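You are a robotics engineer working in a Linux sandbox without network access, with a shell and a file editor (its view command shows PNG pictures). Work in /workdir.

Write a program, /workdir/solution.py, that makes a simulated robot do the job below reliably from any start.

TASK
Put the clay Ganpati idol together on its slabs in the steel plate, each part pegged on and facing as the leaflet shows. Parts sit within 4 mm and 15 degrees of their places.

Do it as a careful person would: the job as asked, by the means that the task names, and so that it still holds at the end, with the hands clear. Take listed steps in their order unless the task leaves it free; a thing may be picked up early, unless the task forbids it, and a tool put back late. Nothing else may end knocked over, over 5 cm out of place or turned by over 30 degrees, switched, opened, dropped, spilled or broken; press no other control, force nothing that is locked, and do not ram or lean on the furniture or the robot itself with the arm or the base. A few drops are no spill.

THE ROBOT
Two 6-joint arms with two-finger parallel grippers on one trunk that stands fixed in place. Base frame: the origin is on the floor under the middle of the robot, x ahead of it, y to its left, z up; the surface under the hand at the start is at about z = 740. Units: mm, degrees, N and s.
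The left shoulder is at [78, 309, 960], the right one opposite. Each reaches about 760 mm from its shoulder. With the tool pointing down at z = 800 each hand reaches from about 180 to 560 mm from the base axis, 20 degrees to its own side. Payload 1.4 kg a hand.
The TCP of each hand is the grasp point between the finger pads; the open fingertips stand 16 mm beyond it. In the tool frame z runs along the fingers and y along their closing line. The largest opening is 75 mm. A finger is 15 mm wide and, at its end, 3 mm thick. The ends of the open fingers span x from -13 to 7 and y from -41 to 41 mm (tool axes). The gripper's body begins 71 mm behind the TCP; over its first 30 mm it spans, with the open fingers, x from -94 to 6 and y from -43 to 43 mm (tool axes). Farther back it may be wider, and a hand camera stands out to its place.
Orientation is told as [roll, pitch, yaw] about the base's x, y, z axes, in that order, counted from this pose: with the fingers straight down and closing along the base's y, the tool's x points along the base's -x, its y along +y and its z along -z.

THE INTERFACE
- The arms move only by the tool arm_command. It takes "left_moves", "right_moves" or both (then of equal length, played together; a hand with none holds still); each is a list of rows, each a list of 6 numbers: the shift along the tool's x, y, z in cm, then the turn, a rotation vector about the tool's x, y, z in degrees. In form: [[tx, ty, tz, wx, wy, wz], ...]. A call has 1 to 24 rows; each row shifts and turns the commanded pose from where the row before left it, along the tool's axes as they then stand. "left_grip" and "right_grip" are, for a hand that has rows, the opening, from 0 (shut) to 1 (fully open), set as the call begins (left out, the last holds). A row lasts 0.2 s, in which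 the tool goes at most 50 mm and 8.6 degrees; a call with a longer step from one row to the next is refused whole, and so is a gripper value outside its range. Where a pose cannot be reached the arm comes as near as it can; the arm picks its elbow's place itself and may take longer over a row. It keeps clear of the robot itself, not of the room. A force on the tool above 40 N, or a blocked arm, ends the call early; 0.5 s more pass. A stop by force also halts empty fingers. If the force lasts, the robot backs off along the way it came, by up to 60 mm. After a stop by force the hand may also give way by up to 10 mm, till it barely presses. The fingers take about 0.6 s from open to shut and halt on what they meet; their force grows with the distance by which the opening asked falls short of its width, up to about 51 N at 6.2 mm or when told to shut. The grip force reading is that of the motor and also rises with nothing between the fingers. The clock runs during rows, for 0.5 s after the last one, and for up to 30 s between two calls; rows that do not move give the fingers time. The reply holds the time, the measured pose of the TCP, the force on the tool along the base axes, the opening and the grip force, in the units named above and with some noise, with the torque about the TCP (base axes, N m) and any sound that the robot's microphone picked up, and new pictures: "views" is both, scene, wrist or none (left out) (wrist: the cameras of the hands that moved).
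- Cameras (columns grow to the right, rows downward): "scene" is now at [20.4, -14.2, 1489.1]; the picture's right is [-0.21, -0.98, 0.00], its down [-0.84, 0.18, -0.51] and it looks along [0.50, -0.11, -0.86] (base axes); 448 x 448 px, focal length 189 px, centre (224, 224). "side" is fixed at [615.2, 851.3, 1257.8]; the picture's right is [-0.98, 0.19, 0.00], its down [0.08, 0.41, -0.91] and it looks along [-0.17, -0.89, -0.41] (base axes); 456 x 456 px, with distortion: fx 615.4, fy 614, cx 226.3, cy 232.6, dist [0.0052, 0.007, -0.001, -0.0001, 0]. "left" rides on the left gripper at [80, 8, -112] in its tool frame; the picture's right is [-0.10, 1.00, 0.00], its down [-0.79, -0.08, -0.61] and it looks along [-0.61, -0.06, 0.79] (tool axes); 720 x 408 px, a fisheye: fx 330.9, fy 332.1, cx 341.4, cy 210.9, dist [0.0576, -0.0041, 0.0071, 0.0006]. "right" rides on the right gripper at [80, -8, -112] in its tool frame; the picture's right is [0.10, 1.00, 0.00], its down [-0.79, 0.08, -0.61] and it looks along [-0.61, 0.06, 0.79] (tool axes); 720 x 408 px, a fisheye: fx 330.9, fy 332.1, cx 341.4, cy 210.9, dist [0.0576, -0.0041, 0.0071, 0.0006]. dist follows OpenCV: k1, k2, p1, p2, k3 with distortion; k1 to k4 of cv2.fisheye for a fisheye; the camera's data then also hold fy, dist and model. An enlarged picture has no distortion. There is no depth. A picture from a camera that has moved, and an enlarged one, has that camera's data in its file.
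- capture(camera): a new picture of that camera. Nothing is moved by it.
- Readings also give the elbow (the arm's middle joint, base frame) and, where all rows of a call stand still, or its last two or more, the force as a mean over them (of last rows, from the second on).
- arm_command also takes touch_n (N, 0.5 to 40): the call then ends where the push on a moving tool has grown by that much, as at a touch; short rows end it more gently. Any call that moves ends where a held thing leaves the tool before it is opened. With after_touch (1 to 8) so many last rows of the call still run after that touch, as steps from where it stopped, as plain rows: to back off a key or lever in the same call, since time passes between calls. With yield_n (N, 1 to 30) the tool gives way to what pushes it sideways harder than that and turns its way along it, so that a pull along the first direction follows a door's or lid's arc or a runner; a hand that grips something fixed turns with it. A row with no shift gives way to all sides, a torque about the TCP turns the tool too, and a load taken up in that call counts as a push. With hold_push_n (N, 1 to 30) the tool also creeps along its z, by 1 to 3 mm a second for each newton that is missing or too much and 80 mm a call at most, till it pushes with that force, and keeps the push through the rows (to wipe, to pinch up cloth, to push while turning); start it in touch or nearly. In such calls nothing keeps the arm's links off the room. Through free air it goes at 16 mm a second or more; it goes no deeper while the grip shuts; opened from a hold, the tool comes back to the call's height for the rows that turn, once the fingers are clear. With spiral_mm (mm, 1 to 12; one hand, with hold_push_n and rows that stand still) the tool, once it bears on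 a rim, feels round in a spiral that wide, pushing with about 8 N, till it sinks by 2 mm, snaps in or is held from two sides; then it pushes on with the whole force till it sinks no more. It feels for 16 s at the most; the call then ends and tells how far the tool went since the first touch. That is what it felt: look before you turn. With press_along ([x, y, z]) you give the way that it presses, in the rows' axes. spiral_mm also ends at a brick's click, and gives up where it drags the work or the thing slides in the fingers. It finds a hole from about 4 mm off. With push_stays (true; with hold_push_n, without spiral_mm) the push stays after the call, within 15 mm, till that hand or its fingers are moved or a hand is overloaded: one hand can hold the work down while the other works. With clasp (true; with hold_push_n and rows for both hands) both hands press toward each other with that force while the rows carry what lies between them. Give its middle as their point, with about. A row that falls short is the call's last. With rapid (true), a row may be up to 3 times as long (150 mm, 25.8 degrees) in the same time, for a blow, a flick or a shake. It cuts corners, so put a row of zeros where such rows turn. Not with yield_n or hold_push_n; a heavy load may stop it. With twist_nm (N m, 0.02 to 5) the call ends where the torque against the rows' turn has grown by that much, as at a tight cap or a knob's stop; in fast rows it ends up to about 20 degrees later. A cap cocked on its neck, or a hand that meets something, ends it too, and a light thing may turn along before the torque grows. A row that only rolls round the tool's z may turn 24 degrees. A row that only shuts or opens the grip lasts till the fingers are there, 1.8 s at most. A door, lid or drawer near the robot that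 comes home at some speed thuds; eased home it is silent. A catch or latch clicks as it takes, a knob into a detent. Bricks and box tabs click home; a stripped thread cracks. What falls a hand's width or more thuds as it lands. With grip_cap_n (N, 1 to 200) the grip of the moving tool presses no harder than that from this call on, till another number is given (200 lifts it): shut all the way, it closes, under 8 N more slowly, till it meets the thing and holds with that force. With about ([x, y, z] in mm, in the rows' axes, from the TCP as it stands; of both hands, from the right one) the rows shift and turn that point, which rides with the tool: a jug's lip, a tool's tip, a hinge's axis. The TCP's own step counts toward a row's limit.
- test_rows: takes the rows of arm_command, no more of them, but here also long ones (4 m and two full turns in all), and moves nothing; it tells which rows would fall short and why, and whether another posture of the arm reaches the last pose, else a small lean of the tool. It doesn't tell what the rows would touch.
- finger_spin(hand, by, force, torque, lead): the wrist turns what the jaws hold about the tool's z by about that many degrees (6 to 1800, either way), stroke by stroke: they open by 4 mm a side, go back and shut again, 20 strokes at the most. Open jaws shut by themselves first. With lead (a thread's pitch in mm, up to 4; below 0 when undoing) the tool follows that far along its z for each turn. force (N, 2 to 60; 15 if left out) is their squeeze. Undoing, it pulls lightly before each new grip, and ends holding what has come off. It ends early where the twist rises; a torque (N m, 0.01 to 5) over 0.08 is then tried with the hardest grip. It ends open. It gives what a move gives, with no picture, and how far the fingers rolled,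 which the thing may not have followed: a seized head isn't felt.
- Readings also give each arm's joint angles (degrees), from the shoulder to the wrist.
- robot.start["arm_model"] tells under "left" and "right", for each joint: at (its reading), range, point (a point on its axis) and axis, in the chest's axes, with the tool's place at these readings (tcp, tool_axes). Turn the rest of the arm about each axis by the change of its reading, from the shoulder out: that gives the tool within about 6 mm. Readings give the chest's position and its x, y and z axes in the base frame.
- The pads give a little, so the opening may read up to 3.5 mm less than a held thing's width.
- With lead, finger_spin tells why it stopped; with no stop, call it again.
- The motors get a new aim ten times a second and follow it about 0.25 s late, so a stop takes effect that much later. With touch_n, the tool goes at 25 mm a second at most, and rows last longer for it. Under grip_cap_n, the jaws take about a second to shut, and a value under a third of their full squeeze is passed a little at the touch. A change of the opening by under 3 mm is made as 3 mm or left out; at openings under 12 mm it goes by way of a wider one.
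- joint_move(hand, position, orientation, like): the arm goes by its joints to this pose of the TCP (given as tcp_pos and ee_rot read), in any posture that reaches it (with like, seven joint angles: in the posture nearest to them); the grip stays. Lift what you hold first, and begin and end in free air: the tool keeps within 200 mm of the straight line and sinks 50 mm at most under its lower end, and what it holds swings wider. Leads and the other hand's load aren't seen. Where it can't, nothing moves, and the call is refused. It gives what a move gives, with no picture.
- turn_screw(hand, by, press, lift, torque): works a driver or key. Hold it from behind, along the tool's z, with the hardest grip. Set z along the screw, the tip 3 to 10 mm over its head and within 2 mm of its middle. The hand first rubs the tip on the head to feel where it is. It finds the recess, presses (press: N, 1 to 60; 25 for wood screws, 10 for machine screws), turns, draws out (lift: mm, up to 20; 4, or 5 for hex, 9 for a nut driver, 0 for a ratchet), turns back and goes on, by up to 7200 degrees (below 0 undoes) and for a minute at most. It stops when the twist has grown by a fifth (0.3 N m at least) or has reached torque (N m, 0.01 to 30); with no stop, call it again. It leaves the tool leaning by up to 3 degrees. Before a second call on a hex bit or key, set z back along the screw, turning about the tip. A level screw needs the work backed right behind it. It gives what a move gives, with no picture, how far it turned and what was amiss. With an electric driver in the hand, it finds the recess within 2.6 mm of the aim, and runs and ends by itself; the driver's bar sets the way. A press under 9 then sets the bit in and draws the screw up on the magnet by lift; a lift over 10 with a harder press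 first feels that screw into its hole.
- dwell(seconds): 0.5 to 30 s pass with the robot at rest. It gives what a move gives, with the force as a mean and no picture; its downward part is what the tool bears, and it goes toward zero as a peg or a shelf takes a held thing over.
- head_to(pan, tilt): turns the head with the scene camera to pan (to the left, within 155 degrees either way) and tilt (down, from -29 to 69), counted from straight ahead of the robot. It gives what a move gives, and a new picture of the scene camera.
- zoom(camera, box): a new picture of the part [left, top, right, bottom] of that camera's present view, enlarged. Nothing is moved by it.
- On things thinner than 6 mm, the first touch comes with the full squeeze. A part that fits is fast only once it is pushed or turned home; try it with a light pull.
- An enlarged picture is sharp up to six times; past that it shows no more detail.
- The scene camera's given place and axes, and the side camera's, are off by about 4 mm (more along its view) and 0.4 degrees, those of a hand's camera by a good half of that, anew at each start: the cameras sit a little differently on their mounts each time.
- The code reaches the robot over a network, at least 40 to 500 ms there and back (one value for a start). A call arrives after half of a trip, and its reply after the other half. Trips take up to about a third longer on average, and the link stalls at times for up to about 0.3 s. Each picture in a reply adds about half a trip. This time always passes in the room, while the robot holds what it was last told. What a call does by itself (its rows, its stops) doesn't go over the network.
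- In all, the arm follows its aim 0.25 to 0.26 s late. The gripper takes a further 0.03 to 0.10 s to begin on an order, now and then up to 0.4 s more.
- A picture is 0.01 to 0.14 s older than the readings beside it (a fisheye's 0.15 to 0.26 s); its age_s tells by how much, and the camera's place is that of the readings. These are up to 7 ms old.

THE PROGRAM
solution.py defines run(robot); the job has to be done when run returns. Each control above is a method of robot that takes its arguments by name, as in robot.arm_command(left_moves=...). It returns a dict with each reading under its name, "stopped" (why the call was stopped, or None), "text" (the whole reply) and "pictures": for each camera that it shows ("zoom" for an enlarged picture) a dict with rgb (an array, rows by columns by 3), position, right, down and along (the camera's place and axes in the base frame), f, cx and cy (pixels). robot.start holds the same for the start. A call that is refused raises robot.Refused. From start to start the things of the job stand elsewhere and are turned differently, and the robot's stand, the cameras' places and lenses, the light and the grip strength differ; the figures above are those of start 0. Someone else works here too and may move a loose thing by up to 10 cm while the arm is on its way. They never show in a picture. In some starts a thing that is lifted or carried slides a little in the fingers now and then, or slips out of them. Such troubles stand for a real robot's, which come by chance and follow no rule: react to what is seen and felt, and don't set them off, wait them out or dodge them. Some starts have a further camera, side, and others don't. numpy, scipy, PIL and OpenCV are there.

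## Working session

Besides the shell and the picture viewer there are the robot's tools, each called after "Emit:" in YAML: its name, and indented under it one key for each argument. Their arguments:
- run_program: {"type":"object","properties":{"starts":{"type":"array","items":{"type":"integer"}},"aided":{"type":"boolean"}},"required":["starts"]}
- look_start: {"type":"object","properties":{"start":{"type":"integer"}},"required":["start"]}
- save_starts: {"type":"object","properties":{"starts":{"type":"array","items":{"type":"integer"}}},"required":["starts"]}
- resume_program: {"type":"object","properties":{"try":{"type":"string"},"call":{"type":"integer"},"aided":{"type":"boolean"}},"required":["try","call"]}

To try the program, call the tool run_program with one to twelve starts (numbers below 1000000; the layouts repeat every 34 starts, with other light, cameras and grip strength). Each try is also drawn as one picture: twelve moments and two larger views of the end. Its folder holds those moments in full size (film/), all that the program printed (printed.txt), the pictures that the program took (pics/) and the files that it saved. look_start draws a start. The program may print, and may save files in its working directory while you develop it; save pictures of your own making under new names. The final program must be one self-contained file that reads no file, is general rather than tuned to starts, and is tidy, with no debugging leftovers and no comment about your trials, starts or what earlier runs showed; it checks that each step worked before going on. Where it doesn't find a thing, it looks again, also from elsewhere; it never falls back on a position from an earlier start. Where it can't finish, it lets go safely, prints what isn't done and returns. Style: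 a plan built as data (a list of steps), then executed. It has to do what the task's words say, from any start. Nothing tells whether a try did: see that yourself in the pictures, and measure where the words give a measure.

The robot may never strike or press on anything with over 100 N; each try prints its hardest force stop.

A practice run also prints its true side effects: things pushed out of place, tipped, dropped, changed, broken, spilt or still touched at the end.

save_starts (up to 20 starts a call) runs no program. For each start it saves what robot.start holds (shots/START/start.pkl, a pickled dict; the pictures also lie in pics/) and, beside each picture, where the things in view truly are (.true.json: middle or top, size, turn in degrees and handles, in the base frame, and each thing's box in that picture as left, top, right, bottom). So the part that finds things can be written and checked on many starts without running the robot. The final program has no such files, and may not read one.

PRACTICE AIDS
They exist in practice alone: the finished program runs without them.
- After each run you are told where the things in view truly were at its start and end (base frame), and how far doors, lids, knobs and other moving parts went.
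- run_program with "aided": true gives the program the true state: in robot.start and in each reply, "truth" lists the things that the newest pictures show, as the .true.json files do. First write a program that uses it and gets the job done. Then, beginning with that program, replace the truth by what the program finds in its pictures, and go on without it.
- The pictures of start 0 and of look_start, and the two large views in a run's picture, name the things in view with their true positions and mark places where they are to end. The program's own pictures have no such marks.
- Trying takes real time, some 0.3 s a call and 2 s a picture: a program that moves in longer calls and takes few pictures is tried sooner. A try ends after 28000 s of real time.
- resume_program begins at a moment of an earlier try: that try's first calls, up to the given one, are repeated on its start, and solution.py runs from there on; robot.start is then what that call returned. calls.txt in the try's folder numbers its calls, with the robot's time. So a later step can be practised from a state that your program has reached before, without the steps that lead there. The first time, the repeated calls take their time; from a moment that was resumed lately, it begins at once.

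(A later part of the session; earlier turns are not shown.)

View /workdir/tmp/a.png

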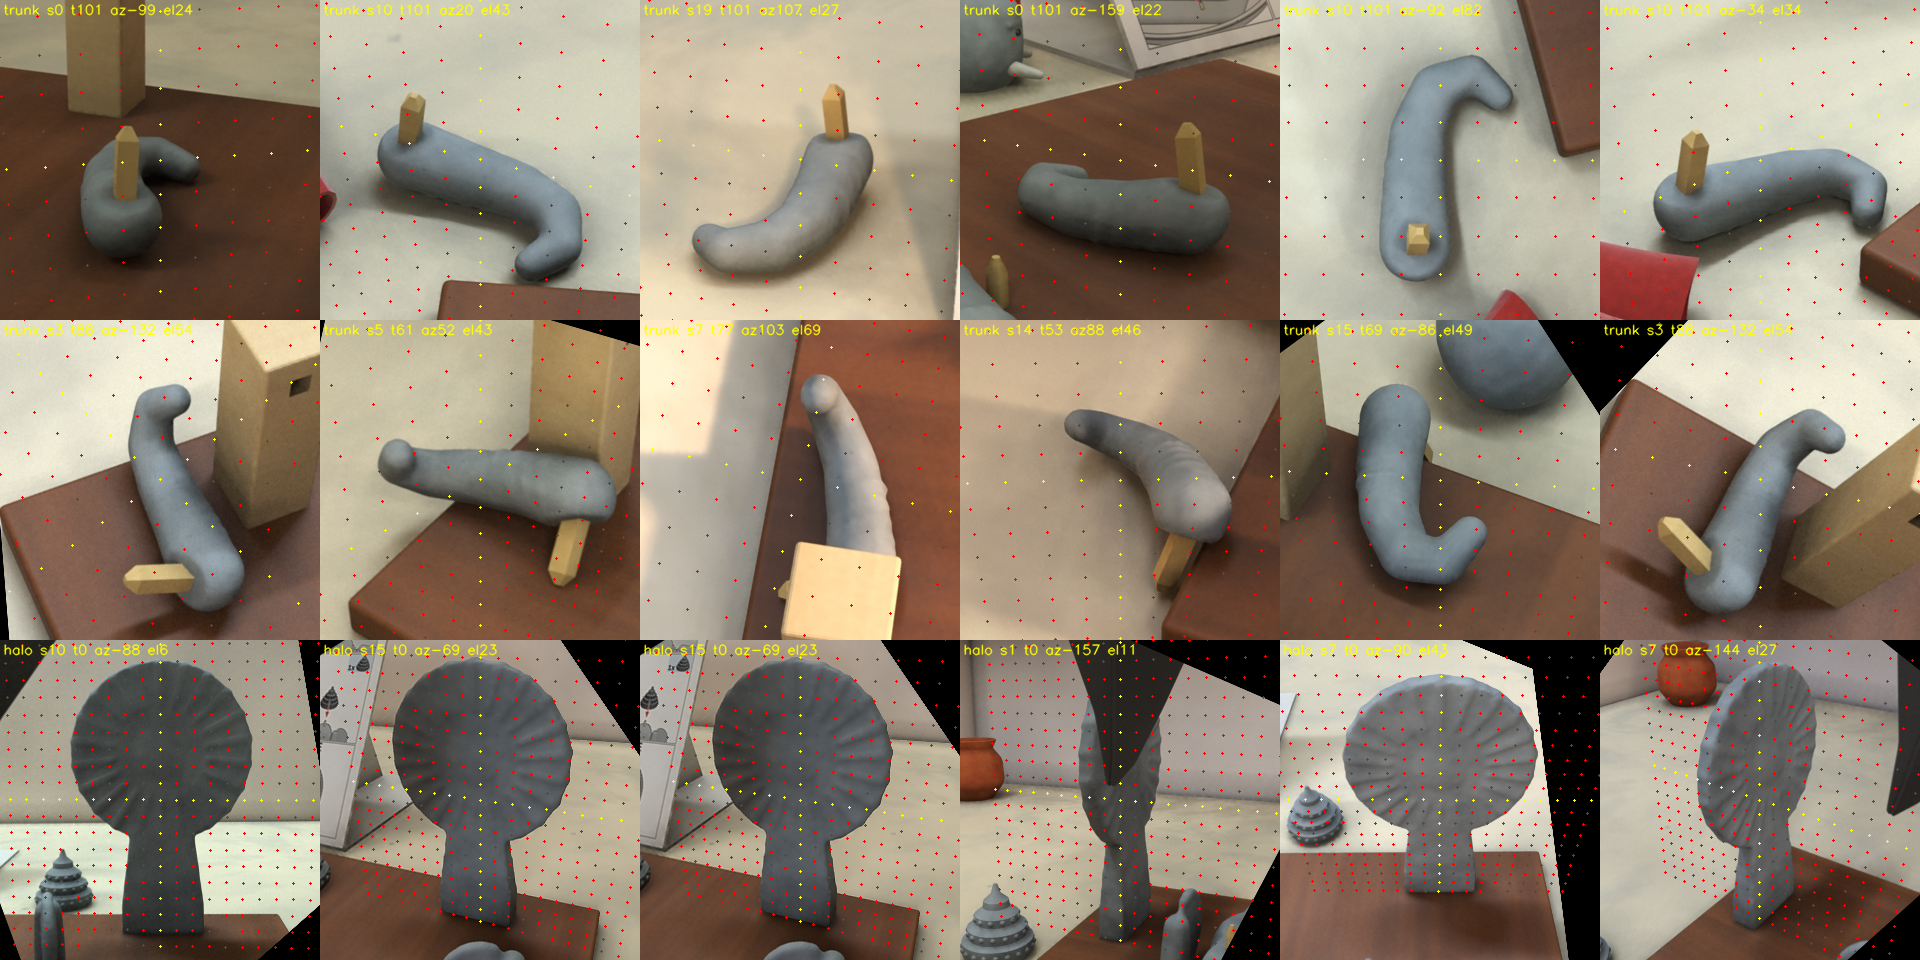

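```bash
cd /workdir && ls src dev tmp runs && wc -l src/* dev/*.py
```

```text
dev:
__pycache__
calib0.py
calib1.py
calib2.py
calib3.py
calib4.py
calib5.py
calib6.py
cam.py
data.py
extract.py
harness.py
kin.py
lib.py
mont.py
rec.py
xp.py

runs:
002_start1
003_start1
004_start1
005_start0
005_start12
005_start2
005_start3
006_start13
006_start2
006_start9
007_start0
007_start1
007_start10
007_start14
007_start15
007_start17
007_start19
007_start3
007_start4
007_start5
007_start6
007_start7
008_start13
009_start13
009_start5
009_start9
010_start13
010_start5
010_start9
011_start13
011_start2
011_start5
011_start9

src:
10_geometry.py
20_kinematics.py
30_camera.py
50_pegs.py
60_arm.py

tmp:
a.png
allcal.pkl
arm.py
b.png
dist.py
g.py
lag.py
o1
o2
obs.pkl
obs3.pkl
s.py
s2.py
s3.py
v.py
v2.py
v3.py
views_0.pkl
views_1.pkl
views_10.pkl
views_14.pkl
views_15.pkl
views_17.pkl
views_19.pkl
views_3.pkl
views_4.pkl
views_5.pkl
views_6.pkl
views_7.pkl
w1.py
w2.py
w3.py
w4.py
w5.py
w6.py
wide.pkl
   96 src/10_geometry.py
  111 src/20_kinematics.py
   59 src/30_camera.py
   89 src/50_pegs.py
   98 src/60_arm.py
   64 dev/calib0.py
   17 dev/calib1.py
   38 dev/calib2.py
   50 dev/calib3.py
   37 dev/calib4.py
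   18 dev/calib5.py
   29 dev/calib6.py
   41 dev/cam.py
   26 dev/data.py
   30 dev/extract.py
   83 dev/harness.py
  114 dev/kin.py
  457 dev/lib.py
   16 dev/mont.py
   20 dev/rec.py
   88 dev/xp.py
 1581 total
```

```bash
cd /workdir && cat src/10_geometry.py src/20_kinematics.py src/30_camera.py
```

```text
import itertools
from dataclasses import dataclass, field

import cv2
import numpy as np
from scipy import ndimage
from scipy.optimize import least_squares, linear_sum_assignment
from scipy.spatial.transform import Rotation

HANDS = ('left', 'right')
OTHER = {'left': 'right', 'right': 'left'}
SIDE = {'left': 1, 'right': -1}
X, Y, Z = np.eye(3)
TABLE = 740.0
RANDOM = np.random.default_rng(0)


class Trouble(Exception):
    """A step did not work out; the message tells what was seen or felt."""


# ======================================================================== geometry

def norm(v):
    return np.sqrt(np.einsum('...i,...i', v, v))


def unit(v):
    v = np.asarray(v, float)
    return v / (norm(v)[..., None] + 1e-12)


def turn(vector):
    """Rotation matrices from rotation vectors in degrees."""
    vector = np.radians(vector)
    return Rotation.from_rotvec(vector.reshape(-1, 3)).as_matrix().reshape(vector.shape + (3,))


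def rot(axis, degrees):
    return turn(unit(axis) * np.asarray(degrees, float)[..., None])


def rotvec(R):
    return np.degrees(Rotation.from_matrix(R.reshape(-1, 3, 3)).as_rotvec()).reshape(R.shape[:-1])


def angle(a, b):
    return np.degrees(np.arccos(np.clip(np.einsum('...i,...i', unit(a), unit(b)), -1, 1)))


def pose(R=np.eye(3), p=(0, 0, 0)):
    R, p = np.asarray(R, float), np.asarray(p, float)
    T = np.zeros(np.broadcast_shapes(R.shape[:-2], p.shape[:-1]) + (4, 4))
    T[..., :3, :3], T[..., :3, 3], T[..., 3, 3] = R, p, 1
    return T


def inv(T):
    R = np.swapaxes(T[..., :3, :3], -1, -2)
    return pose(R, -(R @ T[..., :3, 3:])[..., 0])


def apply(T, points):
    """Points (3,) or (n, 3) carried by one pose or by a stack of poses."""
    points = np.asarray(points, float)
    if points.ndim == 1:
        return T[..., :3, :3] @ points + T[..., :3, 3]
    return points @ np.swapaxes(T[..., :3, :3], -1, -2) + T[..., None, :3, 3]


def shifted(T, by):
    return pose(T[..., :3, :3], T[..., :3, 3] + np.asarray(by, float))


def nudge(x):
    """The pose of a small turn x[:3] (degrees) and a shift x[3:]."""
    return pose(turn(x[..., :3]), x[..., 3:6])


def frame(z, x):
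    """Axes with the given z, and with x as near to the given one as that allows."""
    z = unit(z)
    y = unit(np.cross(z, x))
    return np.stack([np.cross(y, z), y, np.broadcast_to(z, y.shape)], -1)


def bearing(azimuth, elevation):
    a, e = np.broadcast_arrays(np.radians(azimuth), np.radians(elevation))
    return np.stack([np.cos(e) * np.cos(a), np.cos(e) * np.sin(a), np.sin(e)], -1)


def between(A, B, share):
    """Poses on the straight way from A to B."""
    share = np.asarray(share, float)[..., None]
    return pose(A[:3, :3] @ turn(rotvec(A[:3, :3].T @ B[:3, :3]) * share), A[:3, 3] + (B[:3, 3] - A[:3, 3]) * share)

# ======================================================================== kinematics

SHOULDER = {'left': np.array([60.0, 300.0, 960.0]), 'right': np.array([60.0, -300.0, 960.0])}
JOINTS = ((2, (0, 0, 0)), (1, (20, 0, 0)), (1, (0, 0, 264)), (1, (245, 0, 60)), (2, (74, 0, 0)), (0, (0, 0, 0)))
LIMITS = np.array([[-148, 148], [-88, 118], [2, 175], [-88, 88], [-88, 88], [-118, 118.0]])
FLANGE = pose([[0, 0, 1], [0, 1, 0], [-1, 0, 0]], (166.3, 0, -44))
DOWN = np.diag([-1.0, 1.0, -1.0])
LINK_MASSES = ((1, (0, 0, 132), 1.5), (2, (130, 0, 50), 1.0), (3, (50, 0, 20), 0.45), (4, (10, 0, 0), 0.4),
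               (5, (70, 0, 0), 0.7))
HOME_JOINTS = np.array([0, 11, 109, 60, 0, 0.0])


def link_frames(hand, q):
    """Frames of the six links and of the tool for joint angles (..., 6)."""
    q = np.radians(np.asarray(q, float) - [0, 0, 90, 0, 0, 0])
    T, frames = pose(p=SHOULDER[hand]), []
    for k, (axis, offset) in enumerate(JOINTS):
        J = pose(p=np.broadcast_to(offset, q.shape[:-1] + (3,)))
        i, j = (axis + 1) % 3, (axis + 2) % 3
        J[..., i, i] = J[..., j, j] = np.cos(q[..., k])
        J[..., j, i] = np.sin(q[..., k])
        J[..., i, j] = -J[..., j, i]
        T = T @ J
        frames.append(T)
    return frames + [T @ FLANGE]


def fk(hand, q):
    return link_frames(hand, q)[-1]


def ik(hand, T):
    """Joint angles for tool poses (..., 4, 4), and how many degrees they keep from the nearest limit."""
    R, p = T[..., :3, :3], T[..., :3, 3]
    w = p - 166.3 * R[..., 2] - 44 * R[..., 0] - SHOULDER[hand]
    q1 = np.arctan2(w[..., 1], w[..., 0])
    M = R @ FLANGE[:3, :3].T
    c, s = np.cos(q1)[..., None], np.sin(q1)[..., None]
    n0, n1, n2 = c * M[..., 0, :] + s * M[..., 1, :], c * M[..., 1, :] - s * M[..., 0, :], M[..., 2, :]
    q5 = np.arcsin(np.clip(n1[..., 0], -1, 1))
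    q6 = np.arctan2(-n1[..., 2], n1[..., 1])
    pitch = np.arctan2(-n2[..., 0], n0[..., 0])
    r = np.hypot(w[..., 0], w[..., 1]) - 20 - 74 * np.cos(pitch)
    h = w[..., 2] + 74 * np.sin(pitch)
    upper, fore = 264.0, np.hypot(245, 60)
    cos_bend = (r * r + h * h - upper ** 2 - fore ** 2) / (2 * upper * fore)
    bend = np.arccos(np.clip(cos_bend, -1, 1))
    q2 = np.arctan2(r, h) - np.arctan2(fore * np.sin(bend), upper + fore * np.cos(bend))
    q3 = bend + np.arctan2(60, 245)
    q4 = (pitch - q2 - q3 + 1.5 * np.pi) % (2 * np.pi) - np.pi
    q = np.degrees(np.stack([q1, q2, q3, q4, q5, q6], -1))
    margin = np.minimum(q - LIMITS[:, 0], LIMITS[:, 1] - q).min(-1)
    stretch = np.where(cos_bend < 1, np.degrees(bend) - 12, -12 - 100 * (cos_bend - 1))
    return q, np.minimum(margin, stretch)


def sag(hand, q):
    """How far the links hang off their motors' angles under their own weight, in degrees."""
    frames = link_frames(hand, q)
    torque = np.zeros(np.shape(q))
    for link, centre, mass in LINK_MASSES:
        for j in range(link + 1):
            lever = apply(frames[link], centre) - frames[j][..., :3, 3]
            axis = frames[j][..., :3, JOINTS[j][0]]
            torque[..., j] += 0.00981 * mass * (lever[..., 0] * axis[..., 1] - lever[..., 1] * axis[..., 0])
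    return (torque * [0, 0.059, 0.025, 0.40, 0.50, 0] + np.tanh(torque / 0.05) * [0, 0, 0, 0.10, 0.11, 0]
            + (q - HOME_JOINTS) * [0, 0.0037, 0.0052, 0.0039, 0.0022, 0] + [0, -0.56, 0.08, 0.23, 0, 0])


def backlash(lag):
    """How far the links trail their motors, from how far the motors trail their command."""
    return np.clip(lag, -0.4, 0.4) * [-0.38, -0.07, 0, 0, 0, 0] + np.tanh(lag / 0.05) * [0, 0, 0, 0, 0.03, -0.07]


def read_pose(reply, hand):
    R = Rotation.from_euler('xyz', reply[hand + '_ee_rot'], degrees=True).as_matrix() @ DOWN
    return pose(R, reply[hand + '_tcp_pos'])


class ArmModel:
    """Where an arm truly is. Its errors: six joint zeros, a shift of the shoulder, the seat of the camera."""
    SPREAD = np.array([0.5, 0.35, 0.4, 2.4, 2.0, 2.5, 1.3, 1.3, 1.3, 0.12, 0.12, 0.12, 1.3, 1.3, 3.4])

    def __init__(self, hand, nominal_mount):
        self.hand, self.nominal_mount = hand, nominal_mount
        self.set(np.zeros(15))

    def set(self, errors):
        self.errors, self.zeros = errors, errors[:6]
        home = fk(self.hand, [HOME_JOINTS, HOME_JOINTS + self.zeros])[:, :3, 3]
        self.shift = errors[6:9] + home[0] - home[1] + [0, 1.1 * SIDE[self.hand], 1.5]
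        self.mount = self.nominal_mount @ nudge(errors[9:])

    def links(self, q):
        return [shifted(T, self.shift) for T in link_frames(self.hand, q)]

    def tool(self, q):
        """The tool's pose at true joint angles."""
        return shifted(fk(self.hand, q), self.shift)

    def motors(self, q):
        """What the motors read at true joint angles."""
        return q - self.zeros - sag(self.hand, q - self.zeros)

    def solve(self, T):
        """True joint angles for true tool poses, and the margin that the motors then keep from their limits."""
        q, margin = ik(self.hand, shifted(T, -self.shift))
        motors = q - self.zeros
        limit = np.minimum(motors - LIMITS[:, 0], LIMITS[:, 1] - motors).min(-1)
        return q, np.minimum(np.minimum(limit, motors[..., 2] - 26), margin + 2)

# ======================================================================== cameras

class View:
    """One picture with its camera. T takes the camera's axes (right, down, along) to the base frame."""

    def __init__(self, rgb, T, f, c, fisheye=None):
        self.rgb, self.T, self.f, self.c, self.fisheye = rgb, T, np.broadcast_to(f, 2), np.asarray(c), fisheye

    @classmethod
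    def of(cls, picture):
        U, _, Vt = np.linalg.svd(np.stack([picture['right'], picture['down'], picture['along']], 1))
        return cls(picture['rgb'], pose(U @ Vt, picture['position']), [picture['f'], picture.get('fy', picture['f'])],
                   [picture['cx'], picture['cy']], picture['dist'] if picture.get('model') == 'fisheye' else None)

    @property
    def eye(self):
        return self.T[:3, 3]

    def at(self, T):
        """The same picture with its camera's pose told in another frame."""
        return View(self.rgb, T, self.f, self.c, self.fisheye)

    def pixels(self, P):
        """Pixels of points given in the camera's axes."""
        if self.fisheye is None:
            return P[..., :2] / np.maximum(P[..., 2:], 1.0) * self.f + self.c
        r = np.hypot(P[..., 0], P[..., 1]) + 1e-9
        a = np.arctan2(r, P[..., 2])
        bent = a * np.polyval([*self.fisheye[::-1], 1], a * a)
        return P[..., :2] * (bent / r)[..., None] * self.f + self.c

    def project(self, points):
        return self.pixels((np.asarray(points, float) - self.eye) @ self.T[:3, :3])

    def rays(self, uv):
        m = (np.asarray(uv, float) - self.c) / self.f
        return unit(np.concatenate([m, np.ones_like(m[..., :1])], -1)) @ self.T[:3, :3].T

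    def on_level(self, uv, z):
        d = self.rays(uv)
        return self.eye + d * ((z - self.eye[2]) / d[..., 2:])

    def scale(self, point):
        """Pixels to the millimetre at a point."""
        return self.f[0] / norm(np.asarray(point, float) - self.eye)

    def shows(self, uv, border=2):
        return ((uv > border) & (uv < np.array(self.rgb.shape[1::-1]) - border)).all(-1)

    def facing(self, centre, radius, scale):
        """The picture as a camera at the same place would take it that looks straight at a point."""
        R = frame(centre - self.eye, self.T[:3, 0])
        half, f = int(radius * scale), scale * norm(centre - self.eye)
        new = np.array([[f, 0, half - 0.5], [0, f, half - 0.5], [0, 0, 1]])
        old = np.array([[self.f[0], 0, self.c[0] - 0.5], [0, self.f[1], self.c[1] - 0.5], [0, 0, 1]])
        blurred = cv2.GaussianBlur(self.rgb, (0, 0), max(0.3, 0.4 * self.f[0] / f))
        rgb = cv2.warpPerspective(blurred, new @ R.T @ self.T[:3, :3] @ np.linalg.inv(old), (2 * half, 2 * half))
        return View(rgb, pose(R, self.eye), f, (half, half))
```

```bash
cd /workdir && cat src/50_pegs.py src/60_arm.py dev/rec.py dev/data.py dev/extract.py build.py
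```

```text
# ======================================================================== pegs and self-calibration

BASE_PEGS = np.array([[56.3, 43, 32], [-56.3, 43, 32], [13.05, 53, 32], [-13.05, 53, 32], [0, 9.7, 32],
                      [52.2, -26.35, 32], [-52.2, -26.35, 32], [40.3, -72.6, 18.3]])


def peg_spots(view, scale):
    """Middles of the tan spots of a peg's size that stand out from plain clay."""
    area = 45 * scale ** 2
    rgb = cv2.GaussianBlur(view.rgb.astype(np.float32), (0, 0), 0.8) + 10
    warm = np.log(rgb[..., 0] / rgb[..., 2])
    coarse = np.clip(warm * 100 + 100, 0, 255).astype(np.uint8)
    warm -= (cv2.medianBlur(coarse, min(int(np.sqrt(area) * 3.5) | 1, 255)).astype(np.float32) - 99.5) / 100
    labels, _ = ndimage.label(warm > 0.25)
    spots = []
    for label, box in enumerate(ndimage.find_objects(labels), 1):
        if not 0.2 * area < (labels[box] == label).sum() < 2.5 * area:
            continue
        box = tuple(slice(max(0, s.start - 5), s.stop + 5) for s in box)
        spot, values = labels[box] == label, warm[box]
        away = ndimage.distance_transform_cdt(~spot, 'taxicab')
        ring = values[(away > 3) & (away <= 5)]
        peak = np.percentile(values[spot], 70)
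        if not ring.size or peak < 0.35 or np.percentile(abs(ring), 85) > 0.12:
            continue
        ground = np.median(ring)
        v, u = ndimage.center_of_mass(np.clip((values - ground) / (peak - ground) * 2.5 - 0.5, 0, 1) * (away <= 2))
        spots.append([u + box[1].start + 0.5, v + box[0].start + 0.5])
    return np.reshape(spots, (-1, 2))


def match_base_pegs(view, base, reach):
    """Which of the base's pegs show where, if they lie within reach (mm) of their expected places."""
    scale = view.scale(base[:3, 3])
    spots, expected = peg_spots(view, scale), view.project(apply(base, BASE_PEGS))
    design = np.c_[expected, np.ones(len(expected))]
    best, best_score = None, 4
    for anchor, spot in itertools.product(expected[[4, 5, 6, 0, 1]], spots):
        if norm(spot - anchor) > reach * scale:
            continue
        guess = expected + spot - anchor
        for tolerance in (9, 6, 4):
            gaps = norm(guess[:, None] - spots)
            nearest, found = gaps.argmin(1), gaps.min(1) < tolerance * scale
            if found.sum() < 5:
                break
            guess = design @ np.linalg.lstsq(design[found], spots[nearest[found]], rcond=None)[0]
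        else:
            score = found.sum() - gaps.min(1)[found].mean() / scale / 4
            if score > best_score and len(set(nearest[found])) == found.sum():
                best, best_score = (np.flatnonzero(found), spots[nearest[found]]), score
    return best


@dataclass
class Sighting:
    """Base pegs in one picture. posture is the arm's joint angles before its zeros are added."""
    camera: str
    view: View
    posture: np.ndarray
    pegs: np.ndarray
    pixels: np.ndarray


def calibrate(sightings, models, base, scene_error):
    """Fits the arms' errors, the scene camera's and the base's place to all sightings; also gives their misses."""
    def unpack(x):
        for k, hand in enumerate(HANDS):
            models[hand].set(x[9 + 15 * k:24 + 15 * k])
        return shifted(base @ pose(rot(Z, x[2])), (x[0], x[1], 0)), nudge(x[3:9])

    def misses(x):
        placed, scene = unpack(x)
        pegs = apply(placed, BASE_PEGS)
        cameras = {hand: iter(models[hand].tool(postures[hand] + models[hand].zeros) @ models[hand].mount)
                   for hand in HANDS}
        return [(s.view.at(s.view.T @ scene if s.camera == 'scene' else next(cameras[s.camera])).project(pegs[s.pegs])
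                 - s.pixels) / s.view.scale(base[:3, 3]) for s in sightings]

    def residuals(x):
        r = np.concatenate(misses(x)).ravel() / 0.6
        return np.r_[r / (1 + (r / 2) ** 2) ** 0.25, x / spread]

    postures = {hand: np.reshape([s.posture for s in sightings if s.camera == hand], (-1, 6)) for hand in HANDS}
    spread = np.r_[30, 30, 10, 0.3, 0.3, 0.3, 3, 3, 7, ArmModel.SPREAD, ArmModel.SPREAD]
    first = np.r_[0, 0, 0, rotvec(scene_error[:3, :3]), scene_error[:3, 3], *(models[hand].errors for hand in HANDS)]
    x = least_squares(residuals, first, x_scale=spread, ftol=1e-4, max_nfev=20).x
    return (*unpack(x), np.array([np.median(norm(m)) for m in misses(x)]))

# ======================================================================== driving one arm

STILL = [0.0] * 6


def rows_through(poses, mm):
    """arm_command rows that lead through the poses; those that a single row can span are left out."""
    def cost(A, B):
        return max(norm(B[:3, 3] - A[:3, 3]) / mm, norm(rotvec(A[:3, :3].T @ B[:3, :3])) / min(8.0, mm / 4))

    stations = [poses[0]]
    for here, beyond in zip(poses[1:], [*poses[2:], None]):
        if beyond is None or cost(stations[-1], beyond) > 1:
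            count = max(1, int(np.ceil(cost(stations[-1], here))))
            stations += list(between(stations[-1], here, np.arange(1, count + 1) / count))
    steps = inv(np.array(stations[:-1])) @ np.array(stations[1:])
    return np.c_[steps[:, :3, 3] / 10, rotvec(steps[:, :3, :3])].tolist(), stations[1:]


class Arm:
    """One arm, moved in true joint angles and true poses. aim is the pose that its motors were last told."""

    def __init__(self, robot, hand):
        self.robot, self.hand = robot, hand
        self.lens = View.of(robot.start['pictures'][hand])
        self.aim = read_pose(robot.start, hand)
        self.model = ArmModel(hand, inv(self.aim) @ self.lens.T)
        self.note(robot.start)

    def note(self, reply):
        self.motors = ik(self.hand, read_pose(reply, self.hand))[0]
        self.gap = reply[self.hand + '_finger_gap']
        self.force = np.array(reply.get(self.hand + '_mean force', reply[self.hand + '_ft_force']))

    @property
    def lag(self):
        return ik(self.hand, self.aim)[0] - self.motors

    @property
    def posture(self):
        return self.motors + sag(self.hand, self.motors) + backlash(self.lag)

    @property
    def q(self):
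        return self.posture + self.model.zeros

    @property
    def tool(self):
        return self.model.tool(self.q)

    def call(self, rows, grip=None, **options):
        if grip is not None:
            options[self.hand + '_grip'] = float(np.clip(grip / 75, 0, 1))
        reply = self.robot.arm_command(**{self.hand + '_moves': rows}, **options)
        self.note(reply)
        return reply

    def send(self, aims, still=0, mm=45, **options):
        """Leads the motors' aim through the poses. Gives why the arm was stopped, if it was."""
        rows, stations = rows_through([self.aim, *aims], mm)
        rows += [STILL] * still
        for first in range(0, len(rows), 24):
            self.aim = stations[min(first + 23, len(stations) - 1)]
            stopped = self.call(rows[first:first + 24], **options)['stopped']
            if stopped:
                self.aim = fk(self.hand, self.motors)
                return stopped
        return None

    def follow(self, path, **options):
        """Goes through true joint angles (n, 6)."""
        return self.send(fk(self.hand, self.model.motors(np.asarray(path))), **options)

    def steer(self, T, gain=1.0, **options):
        """A short step toward a true pose that goes on from where the joints have come to rest."""
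        miss = self.model.solve(T)[0] - self.q
        return self.send([fk(self.hand, self.motors + self.lag + gain * miss)], **options)

    def wait(self, rows=3, **options):
        return self.call([STILL] * rows, **options)

    def look(self, centre, radius):
        """An enlarged picture of a ball round a point; None if the camera doesn't see it."""
        view = enlarge(self.robot, self.hand, self.lens.at(self.tool @ self.model.mount), centre, radius)
        if view is None:
            return None
        self.motors = ik(self.hand, view.T @ inv(self.model.nominal_mount))[0]
        return view.at(self.tool @ self.model.mount)


def enlarge(robot, camera, lens, centre, radius):
    height, width = lens.rgb.shape[:2]
    uv = lens.project(centre)
    if not lens.shows(uv):
        return None
    half = int(np.clip(radius * lens.scale(centre), width / 12, height / 2))
    left, top = (int(np.clip(middle - half, 0, size - 2 * half)) for middle, size in zip(uv, (width, height)))
    return View.of(robot.zoom(camera=camera, box=[left, top, left + 2 * half, top + 2 * half])['pictures']['zoom'])
import pickle,cv2,numpy as np
class Rec:
    """Wraps the robot and logs every call."""
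    def __init__(s,robot):
        s.r=robot; s.start=robot.start; s.Refused=robot.Refused; s.n=0; s.tag=None; s.last=robot.start; s.keep('start',{},robot.start)
    def keep(s,name,args,r):
        e={k:v for k,v in r.items() if k!='pictures'}
        e['pictures']={k:{**p,'rgb':cv2.imencode('.png',p['rgb'])[1]} for k,p in r.get('pictures',{}).items()}
        e.update(_name=name,_args=args,_tag=s.tag,_n=s.n); s.put(e)
    def put(s,e):
        with open('log.pkl','ab') as f: pickle.dump(e,f)
    def mark(s,**k): s.put(dict(_name='mark',_tag=s.tag,_n=s.n,pictures={},**k))
    def say(s,*a):
        with open('say.txt','a') as f: print(s.n,'t%.0f'%s.last.get('t',0),*a,file=f)
    def __getattr__(s,name):
        def f(**a):
            r=getattr(s.r,name)(**a); s.n+=1
            if 't' in r and 'left_tcp_pos' in r: s.last=r
            s.keep(name,a,r); return r
        return f
import sys,pickle,time; sys.path.insert(0,'/workdir/dev')
from lib import *
from mont import mont
np.set_printoptions(precision=1,suppress=True,linewidth=200)
STARTS=[0,1,3,4,5,6,7,10,14,15,17,19]
KIND={1:'belly',2:'chest',3:'rleg',4:'bless',5:'bolster',6:'ear',7:'lleg',8:'open',9:'bolster',10:'ear',11:'head',12:'trunk',13:'crown',14:'modak',15:'mouse',16:'halo'}
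def mkview(d,img=True): return View(cv2.imdecode(d['png'],1) if img else None,d['T'],d['f'],d['c'])
def start_data(s):
    D=pickle.load(open(f'/workdir/tmp/views_{s}.pkl','rb')); t=D['truth']; o=t[8]
    c=np.array(o['centre'])+rot(Z,o['yaw']+90)@[236,-13,0]
    D['truth']=t+[dict(name='halo',centre=[c[0],c[1],831],yaw=o['yaw'],tilt=0)]
    return D
def upright(v,c,half,size=300,up=Z):
    c=np.asarray(c,float); z=unit(c-v.eye); R=frame(z,np.cross(z,up))
    f=size/2/half*norm(c-v.eye); K=np.array([[f,0,size/2-.5],[0,f,size/2-.5],[0,0,1]]); K0=np.array([[v.f[0],0,v.c[0]-.5],[0,v.f[1],v.c[1]-.5],[0,0,1]])
    im=cv2.warpPerspective(cv2.GaussianBlur(v.rgb,(0,0),max(.3,v.f[0]/f*.4)),K@R.T@v.T[:3,:3]@np.linalg.inv(K0),(size,size))
    return View(im,pose(R,v.eye),f,(size/2,size/2))
def load(path):
    out=[]
    with open(path+'/log.pkl','rb') as f:
        while True:
            try: out.append(pickle.load(f))
            except (EOFError,pickle.UnpicklingError): break
    return out
def vw(e,k=None):
    p=e['pictures'][k or next(iter(e['pictures']))]; return View.of({**p,'rgb':cv2.imdecode(p['rgb'],1)})
import sys,pickle,time; sys.path.insert(0,'/workdir/dev')
from lib import *
from harness import load
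np.set_printoptions(precision=1,suppress=True,linewidth=200)
def vw(e,k=None):
    p=e['pictures'][k or next(iter(e['pictures']))]; return View.of({**p,'rgb':cv2.imdecode(p['rgb'],1)})
def run(s):
    L=load(f'runs/007_start{s}'); b=L[0]['truth'][0]; B0=pose(rot(Z,b['yaw']),[*b['centre'][:2],740])
    models={h:ArmModel(h,inv(read_pose(L[0],h))@vw(L[0],h).T) for h in HANDS}
    def posture(e,v,h):
        q=ik(h,v.T@inv(models[h].nominal_mount))[0]; return q+sag(h,q)+backlash(ik(h,e['_cmd'][h])[0]-q)
    S=[]
    for e in L:
        if e['_tag'] in (('zoom','left'),('zoom','right'),'base'):
            v=vw(e); m=match_base_pegs(v,B0,50)
            if m is None: continue
            h='scene' if e['_tag']=='base' else e['_tag'][1]
            S.append(Sighting(h,v,posture(e,v,h) if h!='scene' else None,*m))
    t0=time.time(); B,sc,miss=calibrate(S,models,B0,np.eye(4)); W=B0@inv(B)
    print(s,len(S),'%.1fs'%(time.time()-t0),np.median(miss).round(2),miss.max().round(1),B[:3,3]-B0[:3,3],rotvec(W[:3,:3])[2].round(2),models['left'].errors,models['right'].errors[:9],flush=True)
    out=[]
    for e in L:
        t=e['_tag']
        if t in('tile','base') or (t and t[0] in('part','zoom')):
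            v=vw(e); h='scene' if t in('tile','base') else t[1]; p=e['pictures']['zoom']
            tool=None if h=='scene' else W@models[h].tool(posture(e,v,h)+models[h].zeros)
            out.append(dict(start=s,h=h,idx=t[2] if t[0]=='part' else None,png=p['rgb'],T=W@v.T@sc if h=='scene' else tool@models[h].mount,f=p['f'],c=(p['cx'],p['cy']),truth=e['truth'],tool=tool))
    pickle.dump(dict(views=out,truth=L[0]['truth'],B=B0),open(f'tmp/views_{s}.pkl','wb'))
if __name__=='__main__':
    for s in sys.argv[1:]: run(int(s))
import glob,sys
src=''.join(open(f).read().rstrip('\n')+'\n\n\n' for f in sorted(glob.glob('/workdir/src/[0-9]*.py'))).rstrip('\n')+'\n'
open('/workdir/dev/lib.py','w').write(src)
if 'final' in sys.argv: open('/workdir/solution.py','w').write(src)
```

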